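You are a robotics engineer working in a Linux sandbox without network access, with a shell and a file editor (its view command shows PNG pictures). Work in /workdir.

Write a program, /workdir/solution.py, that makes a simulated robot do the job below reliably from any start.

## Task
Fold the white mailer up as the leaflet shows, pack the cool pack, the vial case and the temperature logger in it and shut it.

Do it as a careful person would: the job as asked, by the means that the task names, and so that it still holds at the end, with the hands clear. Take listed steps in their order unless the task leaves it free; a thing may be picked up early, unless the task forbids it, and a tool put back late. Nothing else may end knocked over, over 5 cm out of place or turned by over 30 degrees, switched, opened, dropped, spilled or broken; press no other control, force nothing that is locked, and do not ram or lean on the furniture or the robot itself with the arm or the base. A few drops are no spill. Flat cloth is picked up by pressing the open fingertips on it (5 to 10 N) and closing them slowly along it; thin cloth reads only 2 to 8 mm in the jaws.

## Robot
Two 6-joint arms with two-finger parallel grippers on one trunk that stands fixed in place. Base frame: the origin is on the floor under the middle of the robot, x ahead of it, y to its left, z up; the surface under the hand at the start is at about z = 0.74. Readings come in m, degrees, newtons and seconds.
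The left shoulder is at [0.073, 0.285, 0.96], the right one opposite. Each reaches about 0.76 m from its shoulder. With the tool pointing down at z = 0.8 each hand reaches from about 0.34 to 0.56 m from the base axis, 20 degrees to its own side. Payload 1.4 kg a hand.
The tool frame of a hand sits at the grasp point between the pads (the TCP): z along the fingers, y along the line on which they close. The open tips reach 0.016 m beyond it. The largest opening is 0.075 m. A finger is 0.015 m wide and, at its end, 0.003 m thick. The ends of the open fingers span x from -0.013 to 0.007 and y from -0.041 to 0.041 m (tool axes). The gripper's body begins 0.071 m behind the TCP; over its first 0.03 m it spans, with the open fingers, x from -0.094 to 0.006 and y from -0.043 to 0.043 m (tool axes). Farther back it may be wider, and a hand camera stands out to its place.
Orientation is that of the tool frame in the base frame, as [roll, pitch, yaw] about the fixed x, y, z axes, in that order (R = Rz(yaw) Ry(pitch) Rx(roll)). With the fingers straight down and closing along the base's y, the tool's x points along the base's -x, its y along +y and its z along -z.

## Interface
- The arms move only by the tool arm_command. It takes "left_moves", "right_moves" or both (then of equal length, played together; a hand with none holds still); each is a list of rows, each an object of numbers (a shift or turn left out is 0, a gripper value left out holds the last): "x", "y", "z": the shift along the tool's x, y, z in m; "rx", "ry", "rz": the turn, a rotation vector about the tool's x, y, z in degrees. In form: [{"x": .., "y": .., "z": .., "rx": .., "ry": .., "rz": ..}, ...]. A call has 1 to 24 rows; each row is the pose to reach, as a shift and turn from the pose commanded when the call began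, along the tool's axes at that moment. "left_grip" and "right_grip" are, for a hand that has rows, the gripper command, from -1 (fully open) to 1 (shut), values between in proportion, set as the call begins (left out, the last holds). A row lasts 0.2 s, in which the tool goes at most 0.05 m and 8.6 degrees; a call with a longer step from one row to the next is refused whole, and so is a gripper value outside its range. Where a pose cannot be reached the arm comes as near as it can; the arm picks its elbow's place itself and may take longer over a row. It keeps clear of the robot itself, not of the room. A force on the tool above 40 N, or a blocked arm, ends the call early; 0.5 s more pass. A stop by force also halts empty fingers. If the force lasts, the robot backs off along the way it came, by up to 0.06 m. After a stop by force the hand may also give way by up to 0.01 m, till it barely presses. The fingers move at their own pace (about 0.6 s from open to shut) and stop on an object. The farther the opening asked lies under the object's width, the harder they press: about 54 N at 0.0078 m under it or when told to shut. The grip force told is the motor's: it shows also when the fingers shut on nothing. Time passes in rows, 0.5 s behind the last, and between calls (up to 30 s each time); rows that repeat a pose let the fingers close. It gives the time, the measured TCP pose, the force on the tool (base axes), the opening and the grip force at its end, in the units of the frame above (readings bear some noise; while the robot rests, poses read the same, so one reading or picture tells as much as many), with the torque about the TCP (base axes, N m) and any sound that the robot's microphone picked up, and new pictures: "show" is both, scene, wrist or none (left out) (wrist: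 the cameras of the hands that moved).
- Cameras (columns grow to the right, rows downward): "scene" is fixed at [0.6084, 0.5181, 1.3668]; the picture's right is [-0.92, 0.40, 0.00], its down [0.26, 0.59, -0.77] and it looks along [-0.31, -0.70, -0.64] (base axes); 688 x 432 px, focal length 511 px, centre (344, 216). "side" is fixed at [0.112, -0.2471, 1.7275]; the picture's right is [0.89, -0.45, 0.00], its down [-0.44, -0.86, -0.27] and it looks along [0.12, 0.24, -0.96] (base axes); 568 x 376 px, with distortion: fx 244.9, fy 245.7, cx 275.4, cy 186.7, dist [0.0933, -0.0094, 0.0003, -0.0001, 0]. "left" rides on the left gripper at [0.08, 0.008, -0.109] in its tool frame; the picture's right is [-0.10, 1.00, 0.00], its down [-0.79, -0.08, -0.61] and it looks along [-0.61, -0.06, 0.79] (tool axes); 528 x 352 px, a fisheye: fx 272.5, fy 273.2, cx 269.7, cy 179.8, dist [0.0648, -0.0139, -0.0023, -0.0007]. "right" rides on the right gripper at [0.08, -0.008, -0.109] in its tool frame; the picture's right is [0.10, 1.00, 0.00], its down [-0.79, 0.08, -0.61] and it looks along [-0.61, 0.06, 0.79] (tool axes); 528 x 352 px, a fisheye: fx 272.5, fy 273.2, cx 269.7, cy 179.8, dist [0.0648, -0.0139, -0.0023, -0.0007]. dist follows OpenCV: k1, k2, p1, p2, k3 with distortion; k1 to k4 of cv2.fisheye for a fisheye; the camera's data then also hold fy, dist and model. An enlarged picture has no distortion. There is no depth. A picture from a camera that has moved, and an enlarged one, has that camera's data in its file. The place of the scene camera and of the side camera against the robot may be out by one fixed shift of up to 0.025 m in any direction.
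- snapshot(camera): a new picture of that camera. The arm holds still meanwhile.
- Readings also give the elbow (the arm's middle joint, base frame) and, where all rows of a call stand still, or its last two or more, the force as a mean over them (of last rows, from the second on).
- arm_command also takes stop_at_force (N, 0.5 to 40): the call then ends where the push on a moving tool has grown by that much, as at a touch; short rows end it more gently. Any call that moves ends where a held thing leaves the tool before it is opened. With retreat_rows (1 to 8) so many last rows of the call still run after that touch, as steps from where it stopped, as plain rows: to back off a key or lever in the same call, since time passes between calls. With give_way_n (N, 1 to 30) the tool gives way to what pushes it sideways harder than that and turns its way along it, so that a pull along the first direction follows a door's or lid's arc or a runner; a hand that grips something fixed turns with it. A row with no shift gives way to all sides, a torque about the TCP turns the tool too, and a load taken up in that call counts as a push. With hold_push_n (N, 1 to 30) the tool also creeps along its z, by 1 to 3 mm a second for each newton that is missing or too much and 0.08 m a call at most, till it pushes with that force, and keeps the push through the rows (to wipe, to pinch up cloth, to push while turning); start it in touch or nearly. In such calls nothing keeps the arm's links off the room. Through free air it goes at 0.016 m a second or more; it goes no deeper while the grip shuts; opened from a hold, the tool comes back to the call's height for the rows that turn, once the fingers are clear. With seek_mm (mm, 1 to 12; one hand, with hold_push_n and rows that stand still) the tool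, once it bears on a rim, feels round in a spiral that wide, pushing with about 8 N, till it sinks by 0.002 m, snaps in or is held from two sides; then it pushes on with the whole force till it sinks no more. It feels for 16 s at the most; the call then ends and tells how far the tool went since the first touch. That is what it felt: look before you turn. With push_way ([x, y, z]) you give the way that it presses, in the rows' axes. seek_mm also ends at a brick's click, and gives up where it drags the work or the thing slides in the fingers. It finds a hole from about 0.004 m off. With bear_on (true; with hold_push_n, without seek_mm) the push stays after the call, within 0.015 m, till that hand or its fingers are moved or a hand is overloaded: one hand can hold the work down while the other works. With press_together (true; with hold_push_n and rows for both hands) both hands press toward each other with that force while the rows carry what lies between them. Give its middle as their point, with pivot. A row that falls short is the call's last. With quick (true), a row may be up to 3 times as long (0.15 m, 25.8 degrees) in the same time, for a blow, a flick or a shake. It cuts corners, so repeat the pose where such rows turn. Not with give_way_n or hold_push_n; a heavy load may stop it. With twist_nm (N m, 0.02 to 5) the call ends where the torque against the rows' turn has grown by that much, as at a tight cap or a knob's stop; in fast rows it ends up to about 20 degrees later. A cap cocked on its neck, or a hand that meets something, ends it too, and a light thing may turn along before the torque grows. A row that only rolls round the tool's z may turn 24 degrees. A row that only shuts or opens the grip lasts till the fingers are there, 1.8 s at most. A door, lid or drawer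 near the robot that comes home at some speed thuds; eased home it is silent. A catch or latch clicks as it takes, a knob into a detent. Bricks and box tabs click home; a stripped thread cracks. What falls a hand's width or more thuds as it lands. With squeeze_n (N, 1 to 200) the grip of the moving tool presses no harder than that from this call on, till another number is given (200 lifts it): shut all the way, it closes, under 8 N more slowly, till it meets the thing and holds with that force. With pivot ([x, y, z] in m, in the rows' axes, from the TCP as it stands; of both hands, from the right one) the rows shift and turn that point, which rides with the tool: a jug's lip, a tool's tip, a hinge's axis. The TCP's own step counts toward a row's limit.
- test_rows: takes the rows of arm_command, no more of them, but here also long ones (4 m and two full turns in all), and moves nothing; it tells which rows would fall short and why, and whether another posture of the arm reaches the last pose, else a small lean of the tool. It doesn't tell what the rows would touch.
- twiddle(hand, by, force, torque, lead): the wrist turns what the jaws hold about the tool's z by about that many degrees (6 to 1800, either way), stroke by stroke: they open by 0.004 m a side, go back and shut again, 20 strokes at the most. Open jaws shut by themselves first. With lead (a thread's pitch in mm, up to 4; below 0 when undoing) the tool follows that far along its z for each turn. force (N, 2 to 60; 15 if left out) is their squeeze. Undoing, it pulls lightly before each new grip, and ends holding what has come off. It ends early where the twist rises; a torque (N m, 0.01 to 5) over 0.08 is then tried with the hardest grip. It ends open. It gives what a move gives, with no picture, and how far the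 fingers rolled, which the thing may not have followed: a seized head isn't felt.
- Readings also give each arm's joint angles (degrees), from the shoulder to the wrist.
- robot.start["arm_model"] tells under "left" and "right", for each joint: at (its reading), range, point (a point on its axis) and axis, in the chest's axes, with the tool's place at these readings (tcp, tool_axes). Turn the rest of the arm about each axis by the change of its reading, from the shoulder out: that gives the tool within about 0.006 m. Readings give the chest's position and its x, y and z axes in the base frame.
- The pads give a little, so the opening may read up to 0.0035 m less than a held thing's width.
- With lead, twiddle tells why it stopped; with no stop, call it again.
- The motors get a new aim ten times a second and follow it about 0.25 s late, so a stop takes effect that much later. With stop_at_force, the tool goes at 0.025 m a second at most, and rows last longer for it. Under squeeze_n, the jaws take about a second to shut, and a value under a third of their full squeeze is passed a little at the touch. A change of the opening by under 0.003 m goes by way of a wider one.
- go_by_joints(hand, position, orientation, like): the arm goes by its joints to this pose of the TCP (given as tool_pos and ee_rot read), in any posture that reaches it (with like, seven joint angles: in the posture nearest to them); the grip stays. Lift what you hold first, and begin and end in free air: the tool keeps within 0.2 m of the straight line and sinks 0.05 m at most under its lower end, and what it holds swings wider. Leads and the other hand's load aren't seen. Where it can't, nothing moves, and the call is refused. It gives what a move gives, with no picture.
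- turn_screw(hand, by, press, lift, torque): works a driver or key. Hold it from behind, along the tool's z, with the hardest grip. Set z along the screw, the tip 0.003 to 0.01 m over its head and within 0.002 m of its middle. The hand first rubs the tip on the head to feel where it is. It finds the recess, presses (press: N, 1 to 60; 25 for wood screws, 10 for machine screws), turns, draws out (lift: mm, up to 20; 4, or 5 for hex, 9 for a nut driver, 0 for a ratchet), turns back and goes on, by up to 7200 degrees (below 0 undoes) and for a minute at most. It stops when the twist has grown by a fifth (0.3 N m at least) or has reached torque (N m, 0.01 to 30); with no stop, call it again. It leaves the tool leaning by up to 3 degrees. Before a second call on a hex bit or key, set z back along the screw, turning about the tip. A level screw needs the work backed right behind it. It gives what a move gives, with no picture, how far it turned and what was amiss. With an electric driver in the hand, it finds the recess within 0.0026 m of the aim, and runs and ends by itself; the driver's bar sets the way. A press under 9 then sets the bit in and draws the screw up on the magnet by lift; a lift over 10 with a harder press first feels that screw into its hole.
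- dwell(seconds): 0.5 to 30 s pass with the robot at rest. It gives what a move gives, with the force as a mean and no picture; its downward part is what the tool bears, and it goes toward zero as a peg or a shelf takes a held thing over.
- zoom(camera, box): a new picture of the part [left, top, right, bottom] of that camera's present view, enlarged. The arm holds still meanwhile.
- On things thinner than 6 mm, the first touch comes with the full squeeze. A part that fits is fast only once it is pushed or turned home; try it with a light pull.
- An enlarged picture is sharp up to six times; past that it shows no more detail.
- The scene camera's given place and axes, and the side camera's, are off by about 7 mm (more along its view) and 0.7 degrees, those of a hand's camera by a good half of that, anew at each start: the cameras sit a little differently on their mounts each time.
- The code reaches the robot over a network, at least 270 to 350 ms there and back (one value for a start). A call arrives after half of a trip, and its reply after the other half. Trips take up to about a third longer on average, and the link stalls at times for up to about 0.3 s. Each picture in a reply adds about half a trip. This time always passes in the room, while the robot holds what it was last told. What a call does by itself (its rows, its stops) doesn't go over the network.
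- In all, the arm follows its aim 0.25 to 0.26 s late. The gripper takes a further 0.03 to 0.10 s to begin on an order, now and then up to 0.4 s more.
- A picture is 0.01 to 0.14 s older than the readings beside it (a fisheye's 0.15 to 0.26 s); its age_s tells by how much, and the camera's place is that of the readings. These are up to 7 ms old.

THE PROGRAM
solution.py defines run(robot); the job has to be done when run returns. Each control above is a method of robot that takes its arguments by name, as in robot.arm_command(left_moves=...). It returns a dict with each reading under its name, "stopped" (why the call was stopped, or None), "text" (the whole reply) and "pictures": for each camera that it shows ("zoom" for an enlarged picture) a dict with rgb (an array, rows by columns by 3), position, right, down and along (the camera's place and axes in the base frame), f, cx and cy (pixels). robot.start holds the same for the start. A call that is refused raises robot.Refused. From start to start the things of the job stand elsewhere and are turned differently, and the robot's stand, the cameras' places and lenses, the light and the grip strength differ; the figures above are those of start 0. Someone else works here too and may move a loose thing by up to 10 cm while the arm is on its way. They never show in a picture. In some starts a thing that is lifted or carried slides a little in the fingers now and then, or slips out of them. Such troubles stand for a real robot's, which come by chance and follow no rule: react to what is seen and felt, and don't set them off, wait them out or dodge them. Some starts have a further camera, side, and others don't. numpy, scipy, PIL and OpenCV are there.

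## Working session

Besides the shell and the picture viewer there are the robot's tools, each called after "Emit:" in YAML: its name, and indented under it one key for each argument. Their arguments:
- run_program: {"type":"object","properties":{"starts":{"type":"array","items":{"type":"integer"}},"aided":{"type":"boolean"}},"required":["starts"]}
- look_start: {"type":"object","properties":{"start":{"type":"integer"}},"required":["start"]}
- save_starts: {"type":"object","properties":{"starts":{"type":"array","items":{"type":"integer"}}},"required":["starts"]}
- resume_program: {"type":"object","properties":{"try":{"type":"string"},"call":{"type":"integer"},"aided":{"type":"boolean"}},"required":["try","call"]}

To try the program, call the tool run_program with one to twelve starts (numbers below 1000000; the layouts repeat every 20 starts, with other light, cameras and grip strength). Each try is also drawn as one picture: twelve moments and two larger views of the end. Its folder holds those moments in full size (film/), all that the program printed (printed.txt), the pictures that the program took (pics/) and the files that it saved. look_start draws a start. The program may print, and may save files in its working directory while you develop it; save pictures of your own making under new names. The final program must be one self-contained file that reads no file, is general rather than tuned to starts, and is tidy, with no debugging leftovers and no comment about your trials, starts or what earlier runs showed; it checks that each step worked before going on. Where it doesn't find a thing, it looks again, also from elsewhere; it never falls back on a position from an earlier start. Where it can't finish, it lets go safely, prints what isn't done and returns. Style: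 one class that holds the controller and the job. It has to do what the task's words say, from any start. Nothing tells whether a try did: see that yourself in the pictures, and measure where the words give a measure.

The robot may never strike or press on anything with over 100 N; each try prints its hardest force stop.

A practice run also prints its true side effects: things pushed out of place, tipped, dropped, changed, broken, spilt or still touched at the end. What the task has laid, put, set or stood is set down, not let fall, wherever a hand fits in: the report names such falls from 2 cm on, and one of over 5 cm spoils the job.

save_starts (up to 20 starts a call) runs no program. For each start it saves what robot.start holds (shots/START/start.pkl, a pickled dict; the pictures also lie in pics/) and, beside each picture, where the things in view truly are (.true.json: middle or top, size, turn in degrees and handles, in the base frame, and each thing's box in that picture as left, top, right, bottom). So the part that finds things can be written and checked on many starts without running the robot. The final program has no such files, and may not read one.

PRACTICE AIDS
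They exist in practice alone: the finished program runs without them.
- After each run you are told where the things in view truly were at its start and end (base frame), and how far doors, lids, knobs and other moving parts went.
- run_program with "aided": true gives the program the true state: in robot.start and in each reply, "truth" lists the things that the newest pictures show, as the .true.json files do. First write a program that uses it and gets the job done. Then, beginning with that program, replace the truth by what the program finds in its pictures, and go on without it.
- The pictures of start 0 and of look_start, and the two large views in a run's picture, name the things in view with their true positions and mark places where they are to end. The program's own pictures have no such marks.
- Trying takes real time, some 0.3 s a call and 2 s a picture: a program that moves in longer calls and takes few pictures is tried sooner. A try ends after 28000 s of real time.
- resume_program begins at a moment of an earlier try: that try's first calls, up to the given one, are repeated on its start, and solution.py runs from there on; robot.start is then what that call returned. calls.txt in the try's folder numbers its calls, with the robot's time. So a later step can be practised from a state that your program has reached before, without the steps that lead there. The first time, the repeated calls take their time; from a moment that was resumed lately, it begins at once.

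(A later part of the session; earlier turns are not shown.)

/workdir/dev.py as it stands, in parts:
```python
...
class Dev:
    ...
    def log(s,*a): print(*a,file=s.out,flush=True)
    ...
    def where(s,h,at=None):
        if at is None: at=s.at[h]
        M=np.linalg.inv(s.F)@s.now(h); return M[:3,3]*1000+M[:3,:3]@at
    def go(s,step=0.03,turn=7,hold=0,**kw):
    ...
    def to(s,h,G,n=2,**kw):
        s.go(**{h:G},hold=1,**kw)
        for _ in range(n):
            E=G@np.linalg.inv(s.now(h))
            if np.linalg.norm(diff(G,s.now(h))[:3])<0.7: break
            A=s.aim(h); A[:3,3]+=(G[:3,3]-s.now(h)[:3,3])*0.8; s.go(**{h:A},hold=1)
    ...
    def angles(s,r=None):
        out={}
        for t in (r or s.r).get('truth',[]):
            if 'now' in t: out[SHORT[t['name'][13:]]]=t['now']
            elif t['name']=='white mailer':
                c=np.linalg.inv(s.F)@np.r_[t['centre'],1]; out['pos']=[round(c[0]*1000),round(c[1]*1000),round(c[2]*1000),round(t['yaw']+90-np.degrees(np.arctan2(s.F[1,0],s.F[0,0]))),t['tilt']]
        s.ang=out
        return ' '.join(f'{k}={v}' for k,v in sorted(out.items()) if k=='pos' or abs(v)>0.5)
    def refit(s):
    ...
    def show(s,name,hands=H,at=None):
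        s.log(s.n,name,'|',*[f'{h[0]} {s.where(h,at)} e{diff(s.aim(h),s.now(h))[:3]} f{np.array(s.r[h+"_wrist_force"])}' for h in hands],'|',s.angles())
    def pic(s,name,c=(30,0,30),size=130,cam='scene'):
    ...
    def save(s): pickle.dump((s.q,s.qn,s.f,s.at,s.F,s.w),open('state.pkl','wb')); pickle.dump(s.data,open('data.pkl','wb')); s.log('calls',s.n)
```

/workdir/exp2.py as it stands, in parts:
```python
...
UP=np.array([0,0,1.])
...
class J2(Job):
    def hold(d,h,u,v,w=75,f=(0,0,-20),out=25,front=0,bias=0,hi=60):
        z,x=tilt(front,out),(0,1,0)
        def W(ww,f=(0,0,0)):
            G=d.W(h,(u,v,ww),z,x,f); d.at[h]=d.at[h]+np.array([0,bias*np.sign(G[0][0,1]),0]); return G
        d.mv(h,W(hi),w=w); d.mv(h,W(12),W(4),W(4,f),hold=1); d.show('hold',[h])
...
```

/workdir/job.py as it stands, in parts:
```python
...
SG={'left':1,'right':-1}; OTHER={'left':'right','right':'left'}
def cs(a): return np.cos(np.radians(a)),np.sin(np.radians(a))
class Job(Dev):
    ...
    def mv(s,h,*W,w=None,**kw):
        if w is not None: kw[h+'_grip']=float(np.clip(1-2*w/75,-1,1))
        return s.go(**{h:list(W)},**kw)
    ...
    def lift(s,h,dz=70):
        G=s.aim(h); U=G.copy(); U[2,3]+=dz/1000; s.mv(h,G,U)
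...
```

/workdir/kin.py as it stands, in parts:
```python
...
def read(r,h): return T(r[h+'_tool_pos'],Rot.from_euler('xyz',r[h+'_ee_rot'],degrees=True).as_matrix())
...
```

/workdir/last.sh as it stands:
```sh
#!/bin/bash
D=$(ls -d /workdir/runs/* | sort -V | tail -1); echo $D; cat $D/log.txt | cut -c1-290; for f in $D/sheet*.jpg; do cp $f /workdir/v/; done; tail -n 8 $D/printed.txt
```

```bash
cd /workdir && ./last.sh
```

```text
/workdir/runs/023_start9
2 PIC a pos=[0, 0, 1, 0, 0]
4 hold | l [39.3 25.2  2.8] e[-2.4  3.2 -1. ] f[ 0.3  0.4 24.8] | pos=[0, 0, 1, 0, 0]
12 F {'N': 12, 'rows': 2} down [-120.7  -30.6    1.2] push [-115.3  -32.3    1.6] lift [-110.6  -30.9   20.8] mid 18.6 rest 2.8 | F=2.8 pos=[1, 0, 1, 0, 0]
13 PIC pried F=2.8 pos=[1, 0, 1, 0, 0]
PLATFORM 7
  NOTE ["right hand out of reach, approached as far as the arm can: row 5 (row 5: the arm would meet the robot's body; short by 0.02 m and 0.0 degrees)"]
  STOP None
14 pre | l [39.5 24.5  3.1] e[-2.2  2.5 -0.7] f[ 1.1  0.  25. ] r [-123.   -32.7   28. ] e[0. 0. 0.] f[0.7 0.2 0.1] | F=2.8 pos=[1, 0, 1, 0, 0]
15 25 | l [39.6 24.6  3. ] e[-2.2  2.5 -0.7] f[ 1.2  0.2 24.4] r [-111.9  -38.2    4.5] e[-6.4 -2.6 -5.7] f[-5.9 -0.4 -1.2] | F=4.4 pos=[1, 0, 1, 0, 0]
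16 65 | l [40.2 24.4  3.2] e[-1.6  2.3 -0.6] f[ 2.  -0.6 24.4] r [-106.7  -39.9   26.4] e[-26.1  -2.8 -14.2] f[-8.7  0.5 -1.5] | F=25.8 pos=[2, -1, 2, 1, 0]
  NOTE ['stopped in row 5 (left hand): the force on the tool passed its limit at 40 N (the readings are from after the stop); the commanded pose is now the measured one']
  STOP stopped in row 5 (left hand): the force on the tool passed its limit at 40 N (the readings are from after the stop); the commanded pose is now the measured one
17 110 | l [50.8 16.4 14.7] e[ 8.  -5.8 10.9] f[1.  0.3 0.7] r [-105.  -44.   28.] e[0. 0. 0.] f[0.1 0.4 0.3] | F=8.3 Lbe=1.0 Lo=0.6 pos=[7, -3, 2, 3, 0]
18 PIC 110 F=8.3 Lbe=1.0 Lo=0.6 pos=[7, -3, 1, 3, 0]
19 163 | l [50.3 17.3 14.2] e[ 7.6 -5.  10.4] f[ 0.5 -0.1  1.4] r [ -3.3 -60.5  17.8] e[ 3.4 -5.4 -0.6] f[-0.7 -0.9  0.1] | F=8.3 Lbe=1.0 Lo=0.6 pos=[7, -3, 1, 3, 0]
20 PIC 163 F=8.3 Lbe=1.0 Lo=0.6 pos=[7, -3, 1, 3, 0]
21 off | l [50.5 17.5 14. ] e[ 7.8 -4.7 10.2] f[0.3 0.9 3.1] r [-93.7 -75.5  91.4] e[6.1 3.9 1.2] f[ 1.2  1.5 -0.2] | F=8.3 Lbe=1.0 Lo=0.6 pos=[7, -3, 1, 3, 0]
22 PIC off F=8.3 Lbe=1.0 Lo=0.6 pos=[7, -3, 1, 3, 0]
calls 23
```

View /workdir/v/sheet0.jpg

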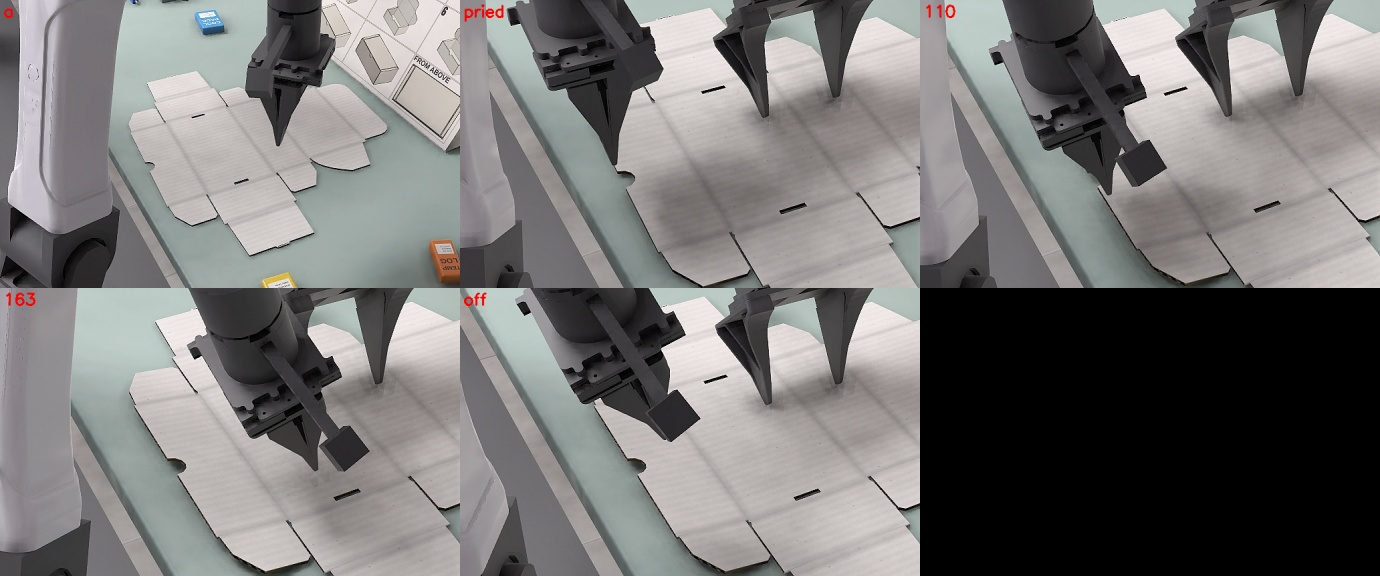

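```bash
cd /workdir && cat >> exp2.py <<'EOF'
    def pry1(d,h,o,e,L,x,key,P=22,N=11,roll=24,PB=4,rows=3,gap=4,base=0):
        o,e=np.array(o,float),np.array(e,float); m=np.array([1,SG[h],1])
        def W(r,w,t,f=0,pb=0,wd=75):
            c,n=cs(t); G=d.W(h,o+e*r+UP*w,-UP*c+e*n,x,-f*UP,finger=-e,w=wd)
            if f: d.at[h]=d.at[h]*[1,1-2*pb/f,1]
            return G
        r=L+gap-75
        d.mv(h,W(r,45,-2.3),w=75,squeeze_n=200); d.to(h,W(r,12,-2.3)[0])
        d.mv(h,W(r,4,-2.3),W(r,3,-2.3,P,PB),hold=1); a=d.where(h)
        d.mv(h,W(r+1,3,-2.3,P,PB,wd=73),w=0,squeeze_n=N,hold=3); w0=d.r[h+'_gripper_width']*1000; f0=np.array(d.r[h+'_wrist_force'])
        wd=max(w0,60)
        d.mv(h,*[W(L-wd,3,t,P,-2,wd=wd) for t in np.linspace(-2.3,roll,rows+1)[1:]],turn=8.5,step=0.05); w1=d.r[h+'_gripper_width']*1000; d.angles(); mid=d.ang.get(key); f1=np.array(d.r[h+'_wrist_force'])
        d.mv(h,W(L-wd,3,roll,P/2,0,wd=wd),W(L-wd,3,roll/2,3,0,wd=wd),w=75,squeeze_n=200); d.mv(h,W(r,45,0)); A=d.angles()
        d.log(d.n,key,dict(P=P,N=N,roll=roll),'down',a,'w',round(w0,1),round(w1,1),'f',f0,f1,'mid',mid,'rest',d.ang.get(key),'|',A); d.refit()
EOF
cat > solution.py <<'EOF'
import sys; sys.path.insert(0,'/workdir')
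from exp2 import *
def run(robot):
    d=J2(robot)
    d.go(left=d.W('left',(30,250,150),(0,0,-1),(-1,1,0)),right=d.W('right',(0,200,150),(0,0,-1),(-1,1,0)),left_grip=1,right_grip=1)
    d.pic('a',(20,0,0),200)
    d.pry1('right',(28,159,0),(0,1,0),57.5,(-1,0,0),'Ri')
    d.pry1('right',(76,90,0),(0,1,0),48,(-1,0,0),'Rbe',N=8,P=18)
    d.pry1('right',(-51.5,35,0),(-1,0,0),59,(0,1,0),'F',roll=20)
    d.pry1('right',(-51.5,35,0),(-1,0,0),59,(0,1,0),'F',roll=20)
    d.mv('right',d.W('right',(0,250,150),(0,0,-1),(-1,1,0)))
    d.pry1('left',(28,159,0),(0,1,0),57.5,(-1,0,0),'Li',N=8,P=20)
    d.pry1('left',(28,159,0),(0,1,0),57.5,(-1,0,0),'Li',N=8,P=20)
    d.pic('b',(20,0,0),200)
    d.save()
EOF
python3 fake.py; grep -E "GAP|PLAT|LIM" /tmp/fk/log.txt | head
```

```text
calls 46
```

Emit:
run_program:
  starts: [9]
  aided: true

```text
start 9: the program ran to its end; ended at 98 s after 54 calls; force stops 0; side effects: none; picture: runs/024_start9/film.png
truly, at the start (base frame, m): white mailer middle [0.355, 0.002, 0.741], turned -94.0 degrees; cool pack middle [0.512, 0.362, 0.748], turned 169.0 degrees; white mailer inside top [0.359, 0.002, 0.743], turned -94.0 degrees; vial case middle [0.294, -0.297, 0.749], turned 171.0 degrees; temperature logger middle [0.497, -0.34, 0.748], turned 153.0 degrees; white mailer left front ear middle [0.284, 0.12, 0.741], turned to -0.0 degrees (shut 90.0, open 0.0); white mailer left outer wall middle [0.364, 0.125, 0.741], turned to -0.0 degrees (shut 90.0, open 0.0); white mailer left wall top middle [0.367, 0.157, 0.741], turned to -0.0 degrees (shut 90.0, open 0.0); white mailer left inner wall middle [0.369, 0.189, 0.741], turned to -0.0 degrees (shut 90.0, open 0.0); white mailer front wall middle [0.275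, 0.008, 0.741], turned to 0.0 degrees (shut 90.0, open 0.0); white mailer right wall top middle [0.344, -0.153, 0.741], turned to -0.0 degrees (shut 90.0, open 0.0); white mailer right inner wall middle [0.342, -0.185, 0.741], turned to -0.0 degrees (shut 90.0, open 0.0); white mailer right outer wall middle [0.346, -0.121, 0.741], turned to -0.0 degrees (shut 90.0, open 0.0); white mailer right front ear middle [0.268, -0.104, 0.741], turned to -0.0 degrees (shut 90.0, open 0.0); white mailer left back ear middle [0.443, 0.108, 0.741], turned to 0.0 degrees (shut 90.0, open 0.0); white mailer right back ear middle [0.427, -0.116, 0.741], turned to 0.0 degrees (shut 90.0, open 0.0)
truly, at the end (base frame, m): white mailer middle [0.353, 0.0, 0.742], turned -94.0 degrees; cool pack middle [0.512, 0.362, 0.748], turned 169.0 degrees; white mailer inside top [0.357, 0.0, 0.743], turned -94.0 degrees; vial case middle [0.294, -0.297, 0.749], turned 171.0 degrees; temperature logger middle [0.497, -0.34, 0.748], turned 153.0 degrees; white mailer left inner wall middle [0.367, 0.188, 0.743], turned to 2.4 degrees (shut 90.0, open 0.0); white mailer left wall top middle [0.365, 0.156, 0.742], turned to 0.8 degrees (shut 90.0, open 0.0); white mailer left outer wall middle [0.362, 0.123, 0.742], turned to -0.0 degrees (shut 90.0, open 0.0); white mailer left back ear middle [0.441, 0.106, 0.742], turned to 0.0 degrees (shut 90.0, open 0.0); white mailer left front ear middle [0.283, 0.118, 0.747], turned to 0.0 degrees (shut 90.0, open 0.0); white mailer left lid wing middle [0.521, 0.091, 0.742], turned to 0.0 degrees (shut 90.0, open 0.0); white mailer right inner wall middle [0.339, -0.187, 0.744], turned to 1.9 degrees (shut 90.0, open 0.0); white mailer right wall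 top middle [0.341, -0.155, 0.742], turned to 0.7 degrees (shut 90.0, open 0.0); white mailer back wall middle [0.434, -0.006, 0.742], turned to 0.0 degrees (shut 90.0, open 0.0); white mailer right outer wall middle [0.344, -0.122, 0.742], turned to 0.5 degrees (shut 90.0, open 0.0); white mailer front wall middle [0.273, 0.006, 0.747], turned to 11.6 degrees (shut 90.0, open 0.0)
truly, parts that move: white mailer left front ear turns from 90 (shut) to 0 (open) degrees: -0 at the start, -0 to -0 on the way, 0 at the end; white mailer left outer wall turns from 90 (shut) to 0 (open) degrees: -0 at the start, -0.2 to 0.2 on the way, -0 at the end; white mailer left wall top turns from 90 (shut) to 0 (open) degrees: -0 at the start, -0.1 to 15 on the way, 0.8 at the end; white mailer left inner wall turns from 90 (shut) to 0 (open) degrees: -0 at the start, -0 to 17.9 on the way, 2.4 at the end; white mailer front wall turns from 90 (shut) to 0 (open) degrees: 0 at the start, 0 to 32.8 on the way, 11.6 at the end; white mailer right wall top turns from 90 (shut) to 0 (open) degrees: -0 at the start, -0 to 13.6 on the way, 0.7 at the end; white mailer right inner wall turns from 90 (shut) to 0 (open) degrees: -0 at the start, -0 to 17.3 on the way, 1.9 at the end; white mailer right outer wall turns from 90 (shut) to 0 (open) degrees: -0 at the start, -0.2 to 0.9 on the way, 0.5 at the end
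```

```bash
cd /workdir && ./last.sh
```

```text
/workdir/runs/024_start9
2 PIC a pos=[0, 0, 1, 0, 0]
10 Ri {'P': 22, 'N': 11, 'roll': 24} down [  24.3 -159.8    2. ] w 69.1 66.6 f [-0.5 -0.1 20.2] [-1.5 -0.5 22.1] mid 17.3 rest 1.7 | Ri=1.7 Rt=0.9 pos=[1, -1, 2, 0, 0]
18 Rbe {'P': 18, 'N': 8, 'roll': 24} down [ 75.4 -84.6   2.2] w 68.6 64.0 f [-0.2 -0.3 17.3] [-4.  -2.2 18.3] mid 37.6 rest 13.5 | Rbe=13.5 Ri=1.7 Rt=0.8 pos=[0, -2, 2, 0, 0]
26 F {'P': 22, 'N': 11, 'roll': 20} down [-54.5 -36.1   2.4] w 71.7 70.0 f [ 0.9  0.9 21.5] [-1.8 -0.6 21.6] mid 26.3 rest 7.3 | F=7.3 Rbe=13.5 Ri=1.8 Rt=0.8 pos=[0, 1, 1, 0, 0]
35 F {'P': 22, 'N': 11, 'roll': 20} down [-54.4 -36.1   3. ] w 70.0 67.8 f [ 0.   1.6 22.3] [-2.7 -0.9 21.1] mid 32.8 rest 11.6 | F=11.6 Rbe=13.5 Ri=1.9 Ro=0.9 Rt=0.7 pos=[-2, -1, 2, 0, 0]
45 Li {'P': 20, 'N': 8, 'roll': 24} down [ 26.2 161.6   2.5] w 70.4 66.2 f [ 0.4 -0.3 20. ] [ 0.6  0.9 20.8] mid 16.1 rest 0.3 | F=11.6 Lt=0.9 Ri=1.9 Ro=0.7 Rt=0.7 pos=[0, 1, 2, 1, 0]
53 Li {'P': 20, 'N': 8, 'roll': 24} down [ 25.9 161.1   2.4] w 72.9 65.4 f [ 0.3 -1.1 19.1] [-0.7  1.5 19.4] mid 17.9 rest 2.4 | F=11.6 Li=2.4 Lt=0.8 Ri=1.9 Rt=0.7 pos=[0, 0, 2, 0, 0]
54 PIC b F=11.6 Li=2.4 Lt=0.8 Ri=1.9 Rt=0.7 pos=[0, 0, 2, 0, 0]
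calls 54
```

```bash
cd /workdir
python3 - <<'EOF'
s=open('/workdir/exp2.py').read()
s=s.replace("gap=4,base=0):","gap=4,pitch=0):").replace("G=d.W(h,o+e*r+UP*w,-UP*c+e*n,x,-f*UP,finger=-e,w=wd)","G=d.W(h,o+e*r+UP*(w+6.5*cs(pitch)[1]),(-UP*c+e*n)*cs(pitch)[0]-np.array(x)*cs(pitch)[1],x,-f*UP,finger=-e,w=wd)")
s+='''
    def lidarc(d,h,out=58):
        z,x=(0,-cs(out)[1],-cs(out)[0]),(-1,0,0); R=ori(z,x)
        def W(a,v,r=118,f=0,off=0,push=0):
            c,n_=cs(a); n=np.array([-n_,0,c]); p=np.array([51.5+r*c,v,1.5+r*n_])-n*(1.5+off+3*abs(R[:,1]@n)+6.5*abs(R[:,0]@n))
            p[2]=max(p[2],3*abs(R[2,1]))
            return d.W(h,p,z,x,f*n+[0,-push,0])
        return W
'''
open('/workdir/exp2.py','w').write(s)
EOF
cat > solution.py <<'EOF'
import sys; sys.path.insert(0,'/workdir')
from exp2 import *
def run(robot):
    d=J2(robot)
    d.go(left=d.W('left',(0,250,150),(0,0,-1),(-1,1,0)),right=d.W('right',(60,200,150),(0,0,-1),(-1,0,0)),left_grip=1,right_grip=1)
    d.pic('a',(20,0,0),200)
    d.pry1('right',(170,82.3,0),(0,1,0),50.2,(-1,0,0),'Rw',N=9,P=20,pitch=15)
    W=d.lidarc('right')
    d.mv('right',W(0,150,off=-40),w=0)
    d.hold('left',-25,60,w=40,out=42)
    d.to('right',W(0,142,off=-12)[0]); d.mv('right',W(0,140,f=-1),hold=1); d.show('down')
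    d.mv('right',W(0,124,f=-0.5,push=1.5),step=0.006); d.show('in'); d.pic('in',(150,-100,10),80)
    d.mv('right',W(5,118,f=1,push=1),W(15,110,f=2.5,push=1),step=0.01); d.show('15'); d.pic('15',(150,-100,10),80)
    d.mv('right',W(30,100,f=2.5,push=1),W(45,90,f=2.5,push=1),step=0.02); d.show('45'); d.pic('45',(100,-50,60),110)
    d.mv('right',*[W(a,75,f=2.5) for a in (60,75,90,102)],step=0.02); d.show('102'); d.pic('102',(50,-50,80),130)
    d.mv('right',*[W(a,75) for a in (90,75,60,42)],W(40,160)); d.show('out')
    d.lift('left'); d.refit(); d.hold('left',-5,160,w=75,out=44)
    d.mv('right',W(38,160,r=105),W(38,65,r=105))
    d.mv('right',*[W(a,65,r=r,f=f) for a,r,f in ((50,105,1),(60,97,2.5),(75,87,3),(90,82,3))],step=0.02); d.show('90'); d.pic('90',(50,0,60),130)
    d.mv('right',*[W(a,65,r=80,f=3.3) for a in (105,120,135,150,163)],step=0.02,hold=1); d.show('163'); d.pic('163',(0,0,30),130)
    d.mv('right',*[W(a,65,r=80) for a in (150,135,120,105,90,70)],W(70,170,r=80)); d.show('out'); d.pic('end',(30,0,60),140)
    d.lift('left'); d.refit()
    d.save()
EOF
python3 fake.py; grep -E "GAP|PLAT|LIM" /tmp/fk/log.txt | head
```

```text
9 Rw {'P': 20, 'N':  >> LIMIT right [ 30.   83.6  29.9  74.3 112.6  31.1] 0.03156371303545585
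calls 34
LIMIT right [ 30.   87.1  31.5  72.1 110.9  31.8] 0.03156371303545764
LIMIT right [ 30.   85.9  31.   72.5 111.   31.7] 0.010518549840781067
LIMIT right [ 30.   84.7  30.4  73.4 111.8  31.4] 0.021041429389981787
LIMIT right [ 30.   83.6  29.9  74.3 112.6  31.1] 0.03156371303545585
```

```bash
cd /workdir && sed -i 's/pitch=15)/pitch=22,roll=22)/' solution.py && python3 fake.py; grep -E "GAP|PLAT|LIM" /tmp/fk/log.txt | head
```

```text
calls 34
```

Emit:
run_program:
  starts: [9]
  aided: true

```text
start 9: the program ran to its end; ended at 66 s after 37 calls; force stops 0; side effects: none; picture: runs/025_start9/film.png
truly, at the start (base frame, m): white mailer middle [0.355, 0.002, 0.741], turned -94.0 degrees; cool pack middle [0.512, 0.362, 0.748], turned 169.0 degrees; white mailer inside top [0.359, 0.002, 0.743], turned -94.0 degrees; vial case middle [0.294, -0.297, 0.749], turned 171.0 degrees; temperature logger middle [0.497, -0.34, 0.748], turned 153.0 degrees; white mailer left front ear middle [0.284, 0.12, 0.741], turned to -0.0 degrees (shut 90.0, open 0.0); white mailer left outer wall middle [0.364, 0.125, 0.741], turned to -0.0 degrees (shut 90.0, open 0.0); white mailer left wall top middle [0.367, 0.157, 0.741], turned to -0.0 degrees (shut 90.0, open 0.0); white mailer left inner wall middle [0.369, 0.189, 0.741], turned to -0.0 degrees (shut 90.0, open 0.0); white mailer front wall middle [0.275, 0.008, 0.741], turned to 0.0 degrees (shut 90.0, open 0.0); white mailer right wall top middle [0.344, -0.153, 0.741], turned to -0.0 degrees (shut 90.0, open 0.0); white mailer right inner wall middle [0.342, -0.185, 0.741], turned to -0.0 degrees (shut 90.0, open 0.0); white mailer right outer wall middle [0.346, -0.121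, 0.741], turned to -0.0 degrees (shut 90.0, open 0.0); white mailer right front ear middle [0.268, -0.104, 0.741], turned to -0.0 degrees (shut 90.0, open 0.0); white mailer left back ear middle [0.443, 0.108, 0.741], turned to 0.0 degrees (shut 90.0, open 0.0); white mailer right back ear middle [0.427, -0.116, 0.741], turned to 0.0 degrees (shut 90.0, open 0.0)
truly, at the end (base frame, m): white mailer middle [0.356, 0.0, 0.742], turned -94.0 degrees; cool pack middle [0.512, 0.362, 0.748], turned 169.0 degrees; white mailer inside top [0.359, 0.0, 0.743], turned -94.0 degrees; vial case middle [0.294, -0.297, 0.749], turned 171.0 degrees; temperature logger middle [0.497, -0.34, 0.748], turned 153.0 degrees; white mailer left wall top middle [0.367, 0.155, 0.742], turned to -0.8 degrees (shut 90.0, open 0.0); white mailer left inner wall middle [0.369, 0.187, 0.742], turned to 0.7 degrees (shut 90.0, open 0.0); white mailer left outer wall middle [0.365, 0.123, 0.742], turned to 0.1 degrees (shut 90.0, open 0.0); white mailer right back ear middle [0.426, -0.118, 0.742], turned to 0.2 degrees (shut 90.0, open 0.0); white mailer right inner wall middle [0.342, -0.187, 0.742], turned to -0.0 degrees (shut 90.0, open 0.0); white mailer right wall top middle [0.344, -0.156, 0.742], turned to -0.0 degrees (shut 90.0, open 0.0); white mailer left front ear middle [0.285, 0.118, 0.742], turned to 0.1 degrees (shut 90.0, open 0.0); white mailer right lid wing middle [0.508, -0.112, 0.753], turned to 33.2 degrees (shut 90.0, open 0.0); white mailer left back ear middle [0.443, 0.106, 0.742], turned to 0.0 degrees (shut 90.0, open 0.0); white mailer right outer wall middle [0.346, -0.123, 0.742], turned to 0.0 degrees (shut 90.0, open 0.0); white mailer left lid wing middle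 [0.523, 0.091, 0.742], turned to 0.0 degrees (shut 90.0, open 0.0)
truly, parts that move: white mailer left front ear turns from 90 (shut) to 0 (open) degrees: -0 at the start, -0 to 0.1 on the way, 0.1 at the end; white mailer left outer wall turns from 90 (shut) to 0 (open) degrees: -0 at the start, -0.1 to 0.1 on the way, 0.1 at the end; white mailer left wall top turns from 90 (shut) to 0 (open) degrees: -0 at the start, -0.8 to -0 on the way, -0.8 at the end; white mailer left inner wall turns from 90 (shut) to 0 (open) degrees: -0 at the start, -0 to 0.9 on the way, 0.7 at the end; white mailer front wall turns from 90 (shut) to 0 (open) degrees: 0 at the start, 0 to 0.1 on the way, 0.1 at the end; white mailer right wall top turns from 90 (shut) to 0 (open) degrees: -0 at the start, -0 to -0 on the way, -0 at the end; white mailer right inner wall turns from 90 (shut) to 0 (open) degrees: -0 at the start, -0 to -0 on the way, -0 at the end; white mailer right outer wall turns from 90 (shut) to 0 (open) degrees: -0 at the start, -0 to -0 on the way, 0 at the end
```

```bash
cd /workdir && ./last.sh
```

```text
/workdir/runs/025_start9
2 PIC a pos=[0, 0, 1, 0, 0]
11 Rw {'P': 20, 'N': 9, 'roll': 22} down [167.2 -77.7   3.3] w 68.5 65.5 f [-0.2  0.2 20.4] [-0.4  0.2 18.7] mid 31.0 rest 10.1 | Rw=10.1 pos=[0, -2, 2, 0, 0]
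14 hold | l [-23.5  61.1   8.5] e[1.5 1.  4.6] f[-0.3  1.9 22.3] | Rw=10.1 pos=[0, 0, 1, 0, 0]
17 down | l [-24.2  61.4   8.1] e[0.9 1.3 4.2] f[-0.8  0.1 22.9] r [ 170.2 -141.3    3.2] e[ 0.5 -1.3  0.7] f[ 1.  -1.4  1.4] | Rw=10.1 pos=[0, 0, 1, 0, 0]
18 in | l [-24.3  61.4   8.1] e[0.8 1.3 4.2] f[-0.9  1.2 22.8] r [ 167.7 -122.1    2.7] e[-1.4  2.   0.2] f[-0.3 -1.8 -0.4] | Rw=13.4 pos=[0, 0, 1, 0, 0]
19 PIC in Rw=13.4 pos=[0, 0, 1, 0, 0]
20 15 | l [-24.1  61.7   8. ] e[1.  1.6 4.1] f[-1.3  1.8 22.4] r [ 165.5 -110.4   30.6] e[-1.3 -0.4  3.9] f[ 3.4 -3.7 -1.6] | B=3.3 Rw=41.2 lid=0.8 pos=[0, 0, 1, 0, 0]
21 PIC 15 B=3.3 Rw=41.1 lid=0.8 pos=[0, 0, 1, 0, 0]
22 45 | l [-24.1  61.7   8. ] e[1.  1.6 4.1] f[-1.5  1.2 23.3] r [133.4 -84.   84.6] e[-6.2  6.3  5. ] f[ 2.9 -0.8 -0.7] | Rw=33.2 pos=[0, 1, 1, 0, 0]
23 PIC 45 Rw=33.2 pos=[0, 1, 1, 0, 0]
24 102 | l [-24.1  61.7   8. ] e[1.  1.6 4.1] f[-0.8  2.  23.8] r [ 21.8 -75.2 115.4] e[-12.5   0.7  -3.3] f[ 2.9  0.5 -1.6] | pos=[0, 0, 1, 0, 0]
25 PIC 102 pos=[0, 0, 1, 0, 0]
26 out | l [-24.7  61.6   8. ] e[0.4 1.5 4.1] f[-1.4  2.8 24.6] r [ 146.6 -159.    71.6] e[-0.1  1.1  0.2] f[-4.3  1.   1.3] | Rw=33.2 pos=[0, 0, 1, 0, 0]
29 hold | l [ -4.  159.1   9.5] e[ 0.9 -1.   5.5] f[ 0.1 -1.2 22.4] | Li=0.8 Lt=-0.6 Rw=33.2 pos=[0, 0, 2, 0, 0]
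31 90 | l [ -4.3 159.1   9. ] e[ 0.6 -0.9  4.9] f[-0.6 -0.8 23.9] r [ 42.7 -63.1  80.4] e[-15.7   3.   -3.2] f[ 0.2  0.3 -2.3] | Li=0.9 Lt=-0.7 Rw=33.2 pos=[0, 0, 2, 0, 0]
32 PIC 90 Li=0.9 Lt=-0.7 Rw=33.2 pos=[0, 0, 2, 0, 0]
33 163 | l [ -4.3 158.8   9.2] e[ 0.6 -1.2  5.1] f[-1.5 -0.1 24.1] r [-29.9 -70.5  20.1] e[-6.8 -4.6 -9.8] f[ 0.5  0.4 -1.6] | Li=0.9 Lt=-0.7 pos=[0, 0, 2, 0, 0]
34 PIC 163 Li=0.9 Lt=-0.7 pos=[0, 0, 2, 0, 0]
35 out | l [ -4.3 158.8   9.2] e[ 0.6 -1.2  5.1] f[-1.5  0.2 24. ] r [  85.1 -168.6   73.8] e[-1.5  1.6  0.1] f[-2.2  1.4  1.3] | Li=0.9 Lt=-0.8 Rw=33.2 pos=[0, 0, 2, 0, 0]
36 PIC end Li=0.9 Lt=-0.8 Rw=33.2 pos=[0, 0, 2, 0, 0]
calls 37
```

View /workdir/v/sheet0.jpg

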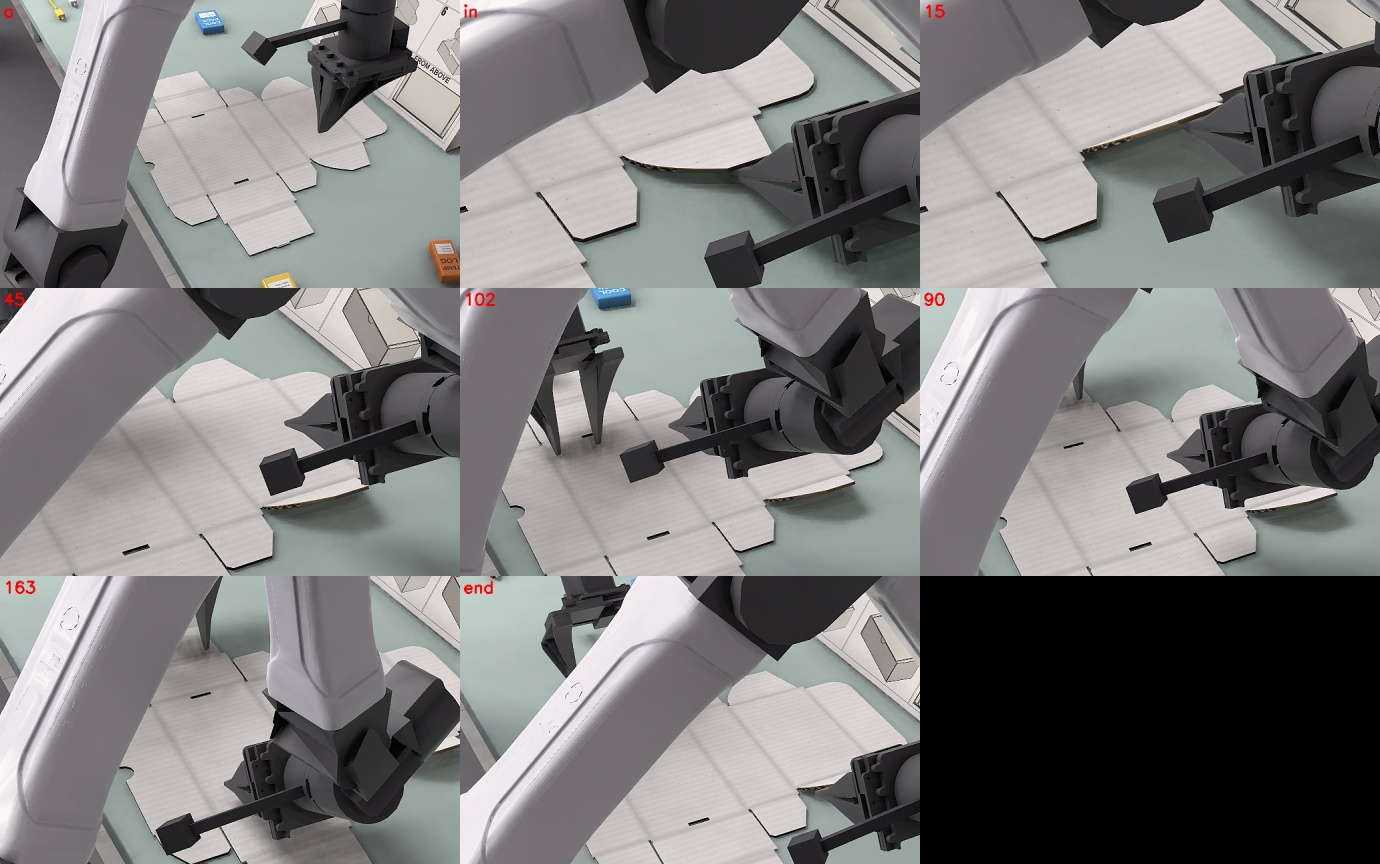

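```bash
cd /workdir && cat >> exp2.py <<'EOF'
    def shovel(d,h,out=64):
        def W(a,v,r=118,n=0,f=0,push=0):
            c,n_=cs(a)
            return d.W(h,(51.5+r*c-n*n_,v,n*c+r*n_),(0,-cs(out)[1],-cs(out)[0]),(-c,0,-n_),(-f*n_,-push,f*c),finger=(n_,0,-c),w=75)
        return W
EOF
cat > solution.py <<'EOF'
import sys; sys.path.insert(0,'/workdir')
from exp2 import *
def run(robot):
    d=J2(robot)
    d.go(left=d.W('left',(0,250,150),(0,0,-1),(-1,1,0)),right=d.W('right',(60,200,150),(0,0,-1),(-1,0,0)),left_grip=1,right_grip=1)
    d.pic('a',(20,0,0),200)
    d.pry1('right',(170,82.3,0),(0,1,0),50.2,(-1,0,0),'Rw',N=9,P=20,pitch=22,roll=22)
    W=d.shovel('right')
    d.mv('right',W(0,150,n=40),w=75)
    d.hold('left',-25,60,w=40,out=42)
    d.to('right',W(0,142,n=10)[0]); d.mv('right',W(0,140,n=2.7,f=-1),hold=1); d.show('down')
    d.mv('right',W(0,115,n=2.7,f=-0.5,push=1.5),W(0,85,n=3.5,push=2.5),step=0.008); d.show('in'); d.pic('in',(150,-100,10),80)
    d.mv('right',W(0,66,n=4,push=4),step=0.008); d.show('in2'); d.pic('in2',(150,-100,10),80)
    d.mv('right',W(15,66,f=2,push=1),step=0.01); d.show('15'); d.pic('15',(150,-100,10),80)
    d.mv('right',*[W(a,66,f=2.5) for a in (30,45,60,75,90,100)],step=0.02); d.show('102'); d.pic('102',(50,-50,80),130)
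    d.mv('right',*[W(a,66) for a in (90,75,60,44)],W(44,160)); d.show('out')
    d.lift('left'); d.refit(); d.hold('left',-5,160,w=75,out=44)
    W=d.lidarc('right')
    d.mv('right',W(35,170,r=105),w=0,hold=2); d.mv('right',W(35,65,r=105)); d.pic('behind',(50,0,60),130)
    d.mv('right',*[W(a,65,r=r,f=f) for a,r,f in ((50,105,1),(60,97,2.5),(75,87,3),(90,82,3))],step=0.02); d.show('90'); d.pic('90',(50,0,60),130)
    d.mv('right',*[W(a,65,r=80,f=3.3) for a in (105,120,135,150,163)],step=0.02,hold=1); d.show('163'); d.pic('163',(0,0,30),130)
    d.mv('right',*[W(a,65,r=80) for a in (150,135,120,105,90,70)],W(70,170,r=80)); d.show('out'); d.pic('end',(30,0,60),140)
    d.lift('left'); d.refit()
    d.save()
EOF
python3 fake.py; grep -E "GAP|PLAT|LIM" /tmp/fk/log.txt | head
```

```text
calls 36
```

Emit:
run_program:
  starts: [9]
  aided: true

```text
start 9: the program ran to its end; ended at 75 s after 40 calls; force stops 0; side effects: none; picture: runs/026_start9/film.png
truly, at the start (base frame, m): white mailer middle [0.355, 0.002, 0.741], turned -94.0 degrees; cool pack middle [0.512, 0.362, 0.748], turned 169.0 degrees; white mailer inside top [0.359, 0.002, 0.743], turned -94.0 degrees; vial case middle [0.294, -0.297, 0.749], turned 171.0 degrees; temperature logger middle [0.497, -0.34, 0.748], turned 153.0 degrees; white mailer left front ear middle [0.284, 0.12, 0.741], turned to -0.0 degrees (shut 90.0, open 0.0); white mailer left outer wall middle [0.364, 0.125, 0.741], turned to -0.0 degrees (shut 90.0, open 0.0); white mailer left wall top middle [0.367, 0.157, 0.741], turned to -0.0 degrees (shut 90.0, open 0.0); white mailer left inner wall middle [0.369, 0.189, 0.741], turned to -0.0 degrees (shut 90.0, open 0.0); white mailer front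 wall middle [0.275, 0.008, 0.741], turned to 0.0 degrees (shut 90.0, open 0.0); white mailer right wall top middle [0.344, -0.153, 0.741], turned to -0.0 degrees (shut 90.0, open 0.0); white mailer right inner wall middle [0.342, -0.185, 0.741], turned to -0.0 degrees (shut 90.0, open 0.0); white mailer right outer wall middle [0.346, -0.121, 0.741], turned to -0.0 degrees (shut 90.0, open 0.0); white mailer right front ear middle [0.268, -0.104, 0.741], turned to -0.0 degrees (shut 90.0, open 0.0); white mailer left back ear middle [0.443, 0.108, 0.741], turned to 0.0 degrees (shut 90.0, open 0.0); white mailer right back ear middle [0.427, -0.116, 0.741], turned to 0.0 degrees (shut 90.0, open 0.0)
truly, at the end (base frame, m): white mailer middle [0.356, 0.0, 0.742], turned -94.0 degrees; cool pack middle [0.512, 0.362, 0.748], turned 169.0 degrees; white mailer inside top [0.36, -0.001, 0.743], turned -94.0 degrees; vial case middle [0.294, -0.297, 0.749], turned 171.0 degrees; temperature logger middle [0.497, -0.34, 0.748], turned 153.0 degrees; white mailer left wall top middle [0.367, 0.155, 0.742], turned to -1.0 degrees (shut 90.0, open 0.0); white mailer left inner wall middle [0.37, 0.187, 0.742], turned to 0.9 degrees (shut 90.0, open 0.0); white mailer right lid wing middle [0.423, -0.109, 0.848], turned to 13.0 degrees (shut 90.0, open 0.0); white mailer right back ear middle [0.407, -0.117, 0.768], turned to -0.8 degrees (shut 90.0, open 0.0); white mailer left outer wall middle [0.365, 0.122, 0.742], turned to 0.1 degrees (shut 90.0, open 0.0); white mailer left back ear middle [0.423, 0.107, 0.768], turned to -0.8 degrees (shut 90.0, open 0.0); white mailer left lid wing middle [0.443, 0.097, 0.847], turned to 0.0 degrees (shut 90.0, open 0.0); white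 mailer right inner wall middle [0.342, -0.188, 0.742], turned to -0.0 degrees (shut 90.0, open 0.0); white mailer right wall top middle [0.344, -0.156, 0.742], turned to -0.0 degrees (shut 90.0, open 0.0); white mailer left front ear middle [0.285, 0.118, 0.742], turned to 0.7 degrees (shut 90.0, open 0.0); white mailer right outer wall middle [0.347, -0.123, 0.742], turned to 0.0 degrees (shut 90.0, open 0.0)
truly, parts that move: white mailer left front ear turns from 90 (shut) to 0 (open) degrees: -0 at the start, -0 to 0.7 on the way, 0.7 at the end; white mailer left outer wall turns from 90 (shut) to 0 (open) degrees: -0 at the start, -0 to 0.1 on the way, 0.1 at the end; white mailer left wall top turns from 90 (shut) to 0 (open) degrees: -0 at the start, -1 to -0 on the way, -1 at the end; white mailer left inner wall turns from 90 (shut) to 0 (open) degrees: -0 at the start, -0 to 1.2 on the way, 0.9 at the end; white mailer front wall turns from 90 (shut) to 0 (open) degrees: 0 at the start, 0 to 0.1 on the way, 0.1 at the end; white mailer right wall top turns from 90 (shut) to 0 (open) degrees: -0 at the start, -0 to -0 on the way, -0 at the end; white mailer right inner wall turns from 90 (shut) to 0 (open) degrees: -0 at the start, -0 to -0 on the way, -0 at the end; white mailer right outer wall turns from 90 (shut) to 0 (open) degrees: -0 at the start, -0 to 0.1 on the way, 0 at the end
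```

```bash
cd /workdir && ./last.sh
```

```text
/workdir/runs/026_start9
2 PIC a pos=[0, 0, 1, 0, 0]
11 Rw {'P': 20, 'N': 9, 'roll': 22} down [167.6 -77.5   3.6] w 68.4 63.0 f [ 0.3 -0.3 18.8] [-1.7 -1.8 19.5] mid 31.6 rest 10.7 | Rw=10.7 pos=[0, -2, 2, 0, 0]
14 hold | l [-23.4  61.2   9. ] e[1.6 1.  5.1] f[-1.9  1.7 21.7] | Rw=10.7 pos=[0, 1, 1, 0, 0]
18 down | l [-25.2  61.9   7.7] e[-0.1  1.8  3.7] f[-0.1  1.1 22.4] r [ 167.6 -141.4    3.4] e[-1.7 -1.   0.7] f[-2.4  1.   1.1] | Rw=10.7 pos=[0, 0, 1, 0, 0]
19 in | l [-24.6  61.6   8. ] e[0.5 1.5 4.1] f[-0.5  0.9 23.7] r [167.5 -80.9   5. ] e[-1.7  3.5  1.6] f[ 0.3 -1.8 -0.8] | B=2.3 Rw=21.3 pos=[0, 0, 1, 0, 0]
20 PIC in B=2.3 Rw=21.3 pos=[0, 0, 1, 0, 0]
21 in2 | l [-24.7  61.6   8. ] e[0.4 1.5 4.1] f[-0.9  1.7 24.1] r [167.  -60.5   4.8] e[-2.3  5.1  0.8] f[ 0.3 -1.7 -1. ] | B=5.8 Rw=21.1 lid=2.2 pos=[0, 1, 1, 0, 0]
22 PIC in2 B=5.8 Rw=21.1 lid=2.2 pos=[1, 1, 1, 0, 0]
23 15 | l [-25.4  61.9   7.7] e[-0.3  1.8  3.7] f[-1.2  1.8 24.3] r [162.3 -62.4  27.8] e[-2.4  3.1 -2.5] f[ 5.1 -0.3 -3.7] | B=14.3 Rw=19.9 lid=6.5 pos=[1, 1, 1, 0, 0]
24 PIC 15 B=14.3 Rw=19.9 lid=6.5 pos=[1, 1, 1, 0, 0]
25 102 | l [-25.3  61.9   7.7] e[-0.2  1.8  3.7] f[ 0.   1.9 24.8] r [ 27.2 -65.5 111.8] e[-3.6  0.5 -3.1] f[ 3.7  0.4 -0.2] | B=99.6 Rw=13.1 lid=5.5 pos=[0, 0, 1, 0, 0]
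26 PIC 102 B=99.6 Rw=13.1 lid=5.5 pos=[0, 0, 1, 0, 0]
27 out | l [-25.3  61.9   7.7] e[-0.2  1.8  3.7] f[-0.7  2.8 23.8] r [ 136.1 -159.7   84.1] e[-0.4  0.6  2. ] f[ 1.2  1.2 -1. ] | B=46.8 Rw=13.1 pos=[0, 0, 1, 0, 0]
30 hold | l [ -5.2 158.8   9.1] e[-0.2 -1.1  5.1] f[-0.9 -1.2 24.9] | Li=0.8 Lt=-0.7 Rw=13.1 pos=[0, 0, 2, 0, 0]
33 PIC behind B=49.0 Li=1.0 Lt=-0.8 Rw=14.4 lid=1.0 pos=[0, 0, 2, 0, 0]
34 90 | l [ -4.4 158.8   9.2] e[ 0.6 -1.2  5.1] f[-1.4  0.4 25.1] r [ 52.7 -63.7  83.6] e[-6.3  1.7 -0.1] f[ 2.5 -1.4 -0.3] | B=94.2 Lfe=0.7 Li=1.2 Lt=-1.0 Rw=13.0 lid=2.2 pos=[0, 0, 1, 0, 0]
35 PIC 90 B=94.2 Lfe=0.7 Li=1.2 Lt=-1.0 Rw=13.0 lid=2.2 pos=[0, 0, 2, 0, 0]
36 163 | l [ -4.4 158.8   9.2] e[ 0.6 -1.2  5.1] f[-2.2  0.1 23.8] r [ -6.7 -61.3  51.3] e[16.3  2.  19.9] f[ 1.5 -2.3  8. ] | B=140.8 Lbe=-7.4 Lfe=0.7 Li=1.2 Lt=-1.0 Rbe=-7.4 Rw=13.0 lid=12.6 pos=[-1, 0, 1, 0, 0]
37 PIC 163 B=141.5 Lbe=-9.2 Li=1.2 Lt=-1.0 Rbe=-9.2 Rw=13.0 lid=11.8 pos=[-1, 0, 1, 0, 0]
38 out | l [ -4.2 159.    9.4] e[ 0.7 -0.9  5.3] f[-2.   1.8 24.9] r [  86.1 -167.8   75.3] e[-0.6  2.3  1.6] f[-0.8  0.   1.7] | Lbe=-0.8 Lfe=0.7 Li=1.2 Lt=-1.0 Rbe=-0.8 Rw=13.0 pos=[-1, 0, 2, 0, 0]
39 PIC end Lbe=-0.8 Lfe=0.7 Li=1.2 Lt=-1.0 Rbe=-0.8 Rw=13.0 pos=[-1, 0, 2, 0, 0]
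calls 40
```

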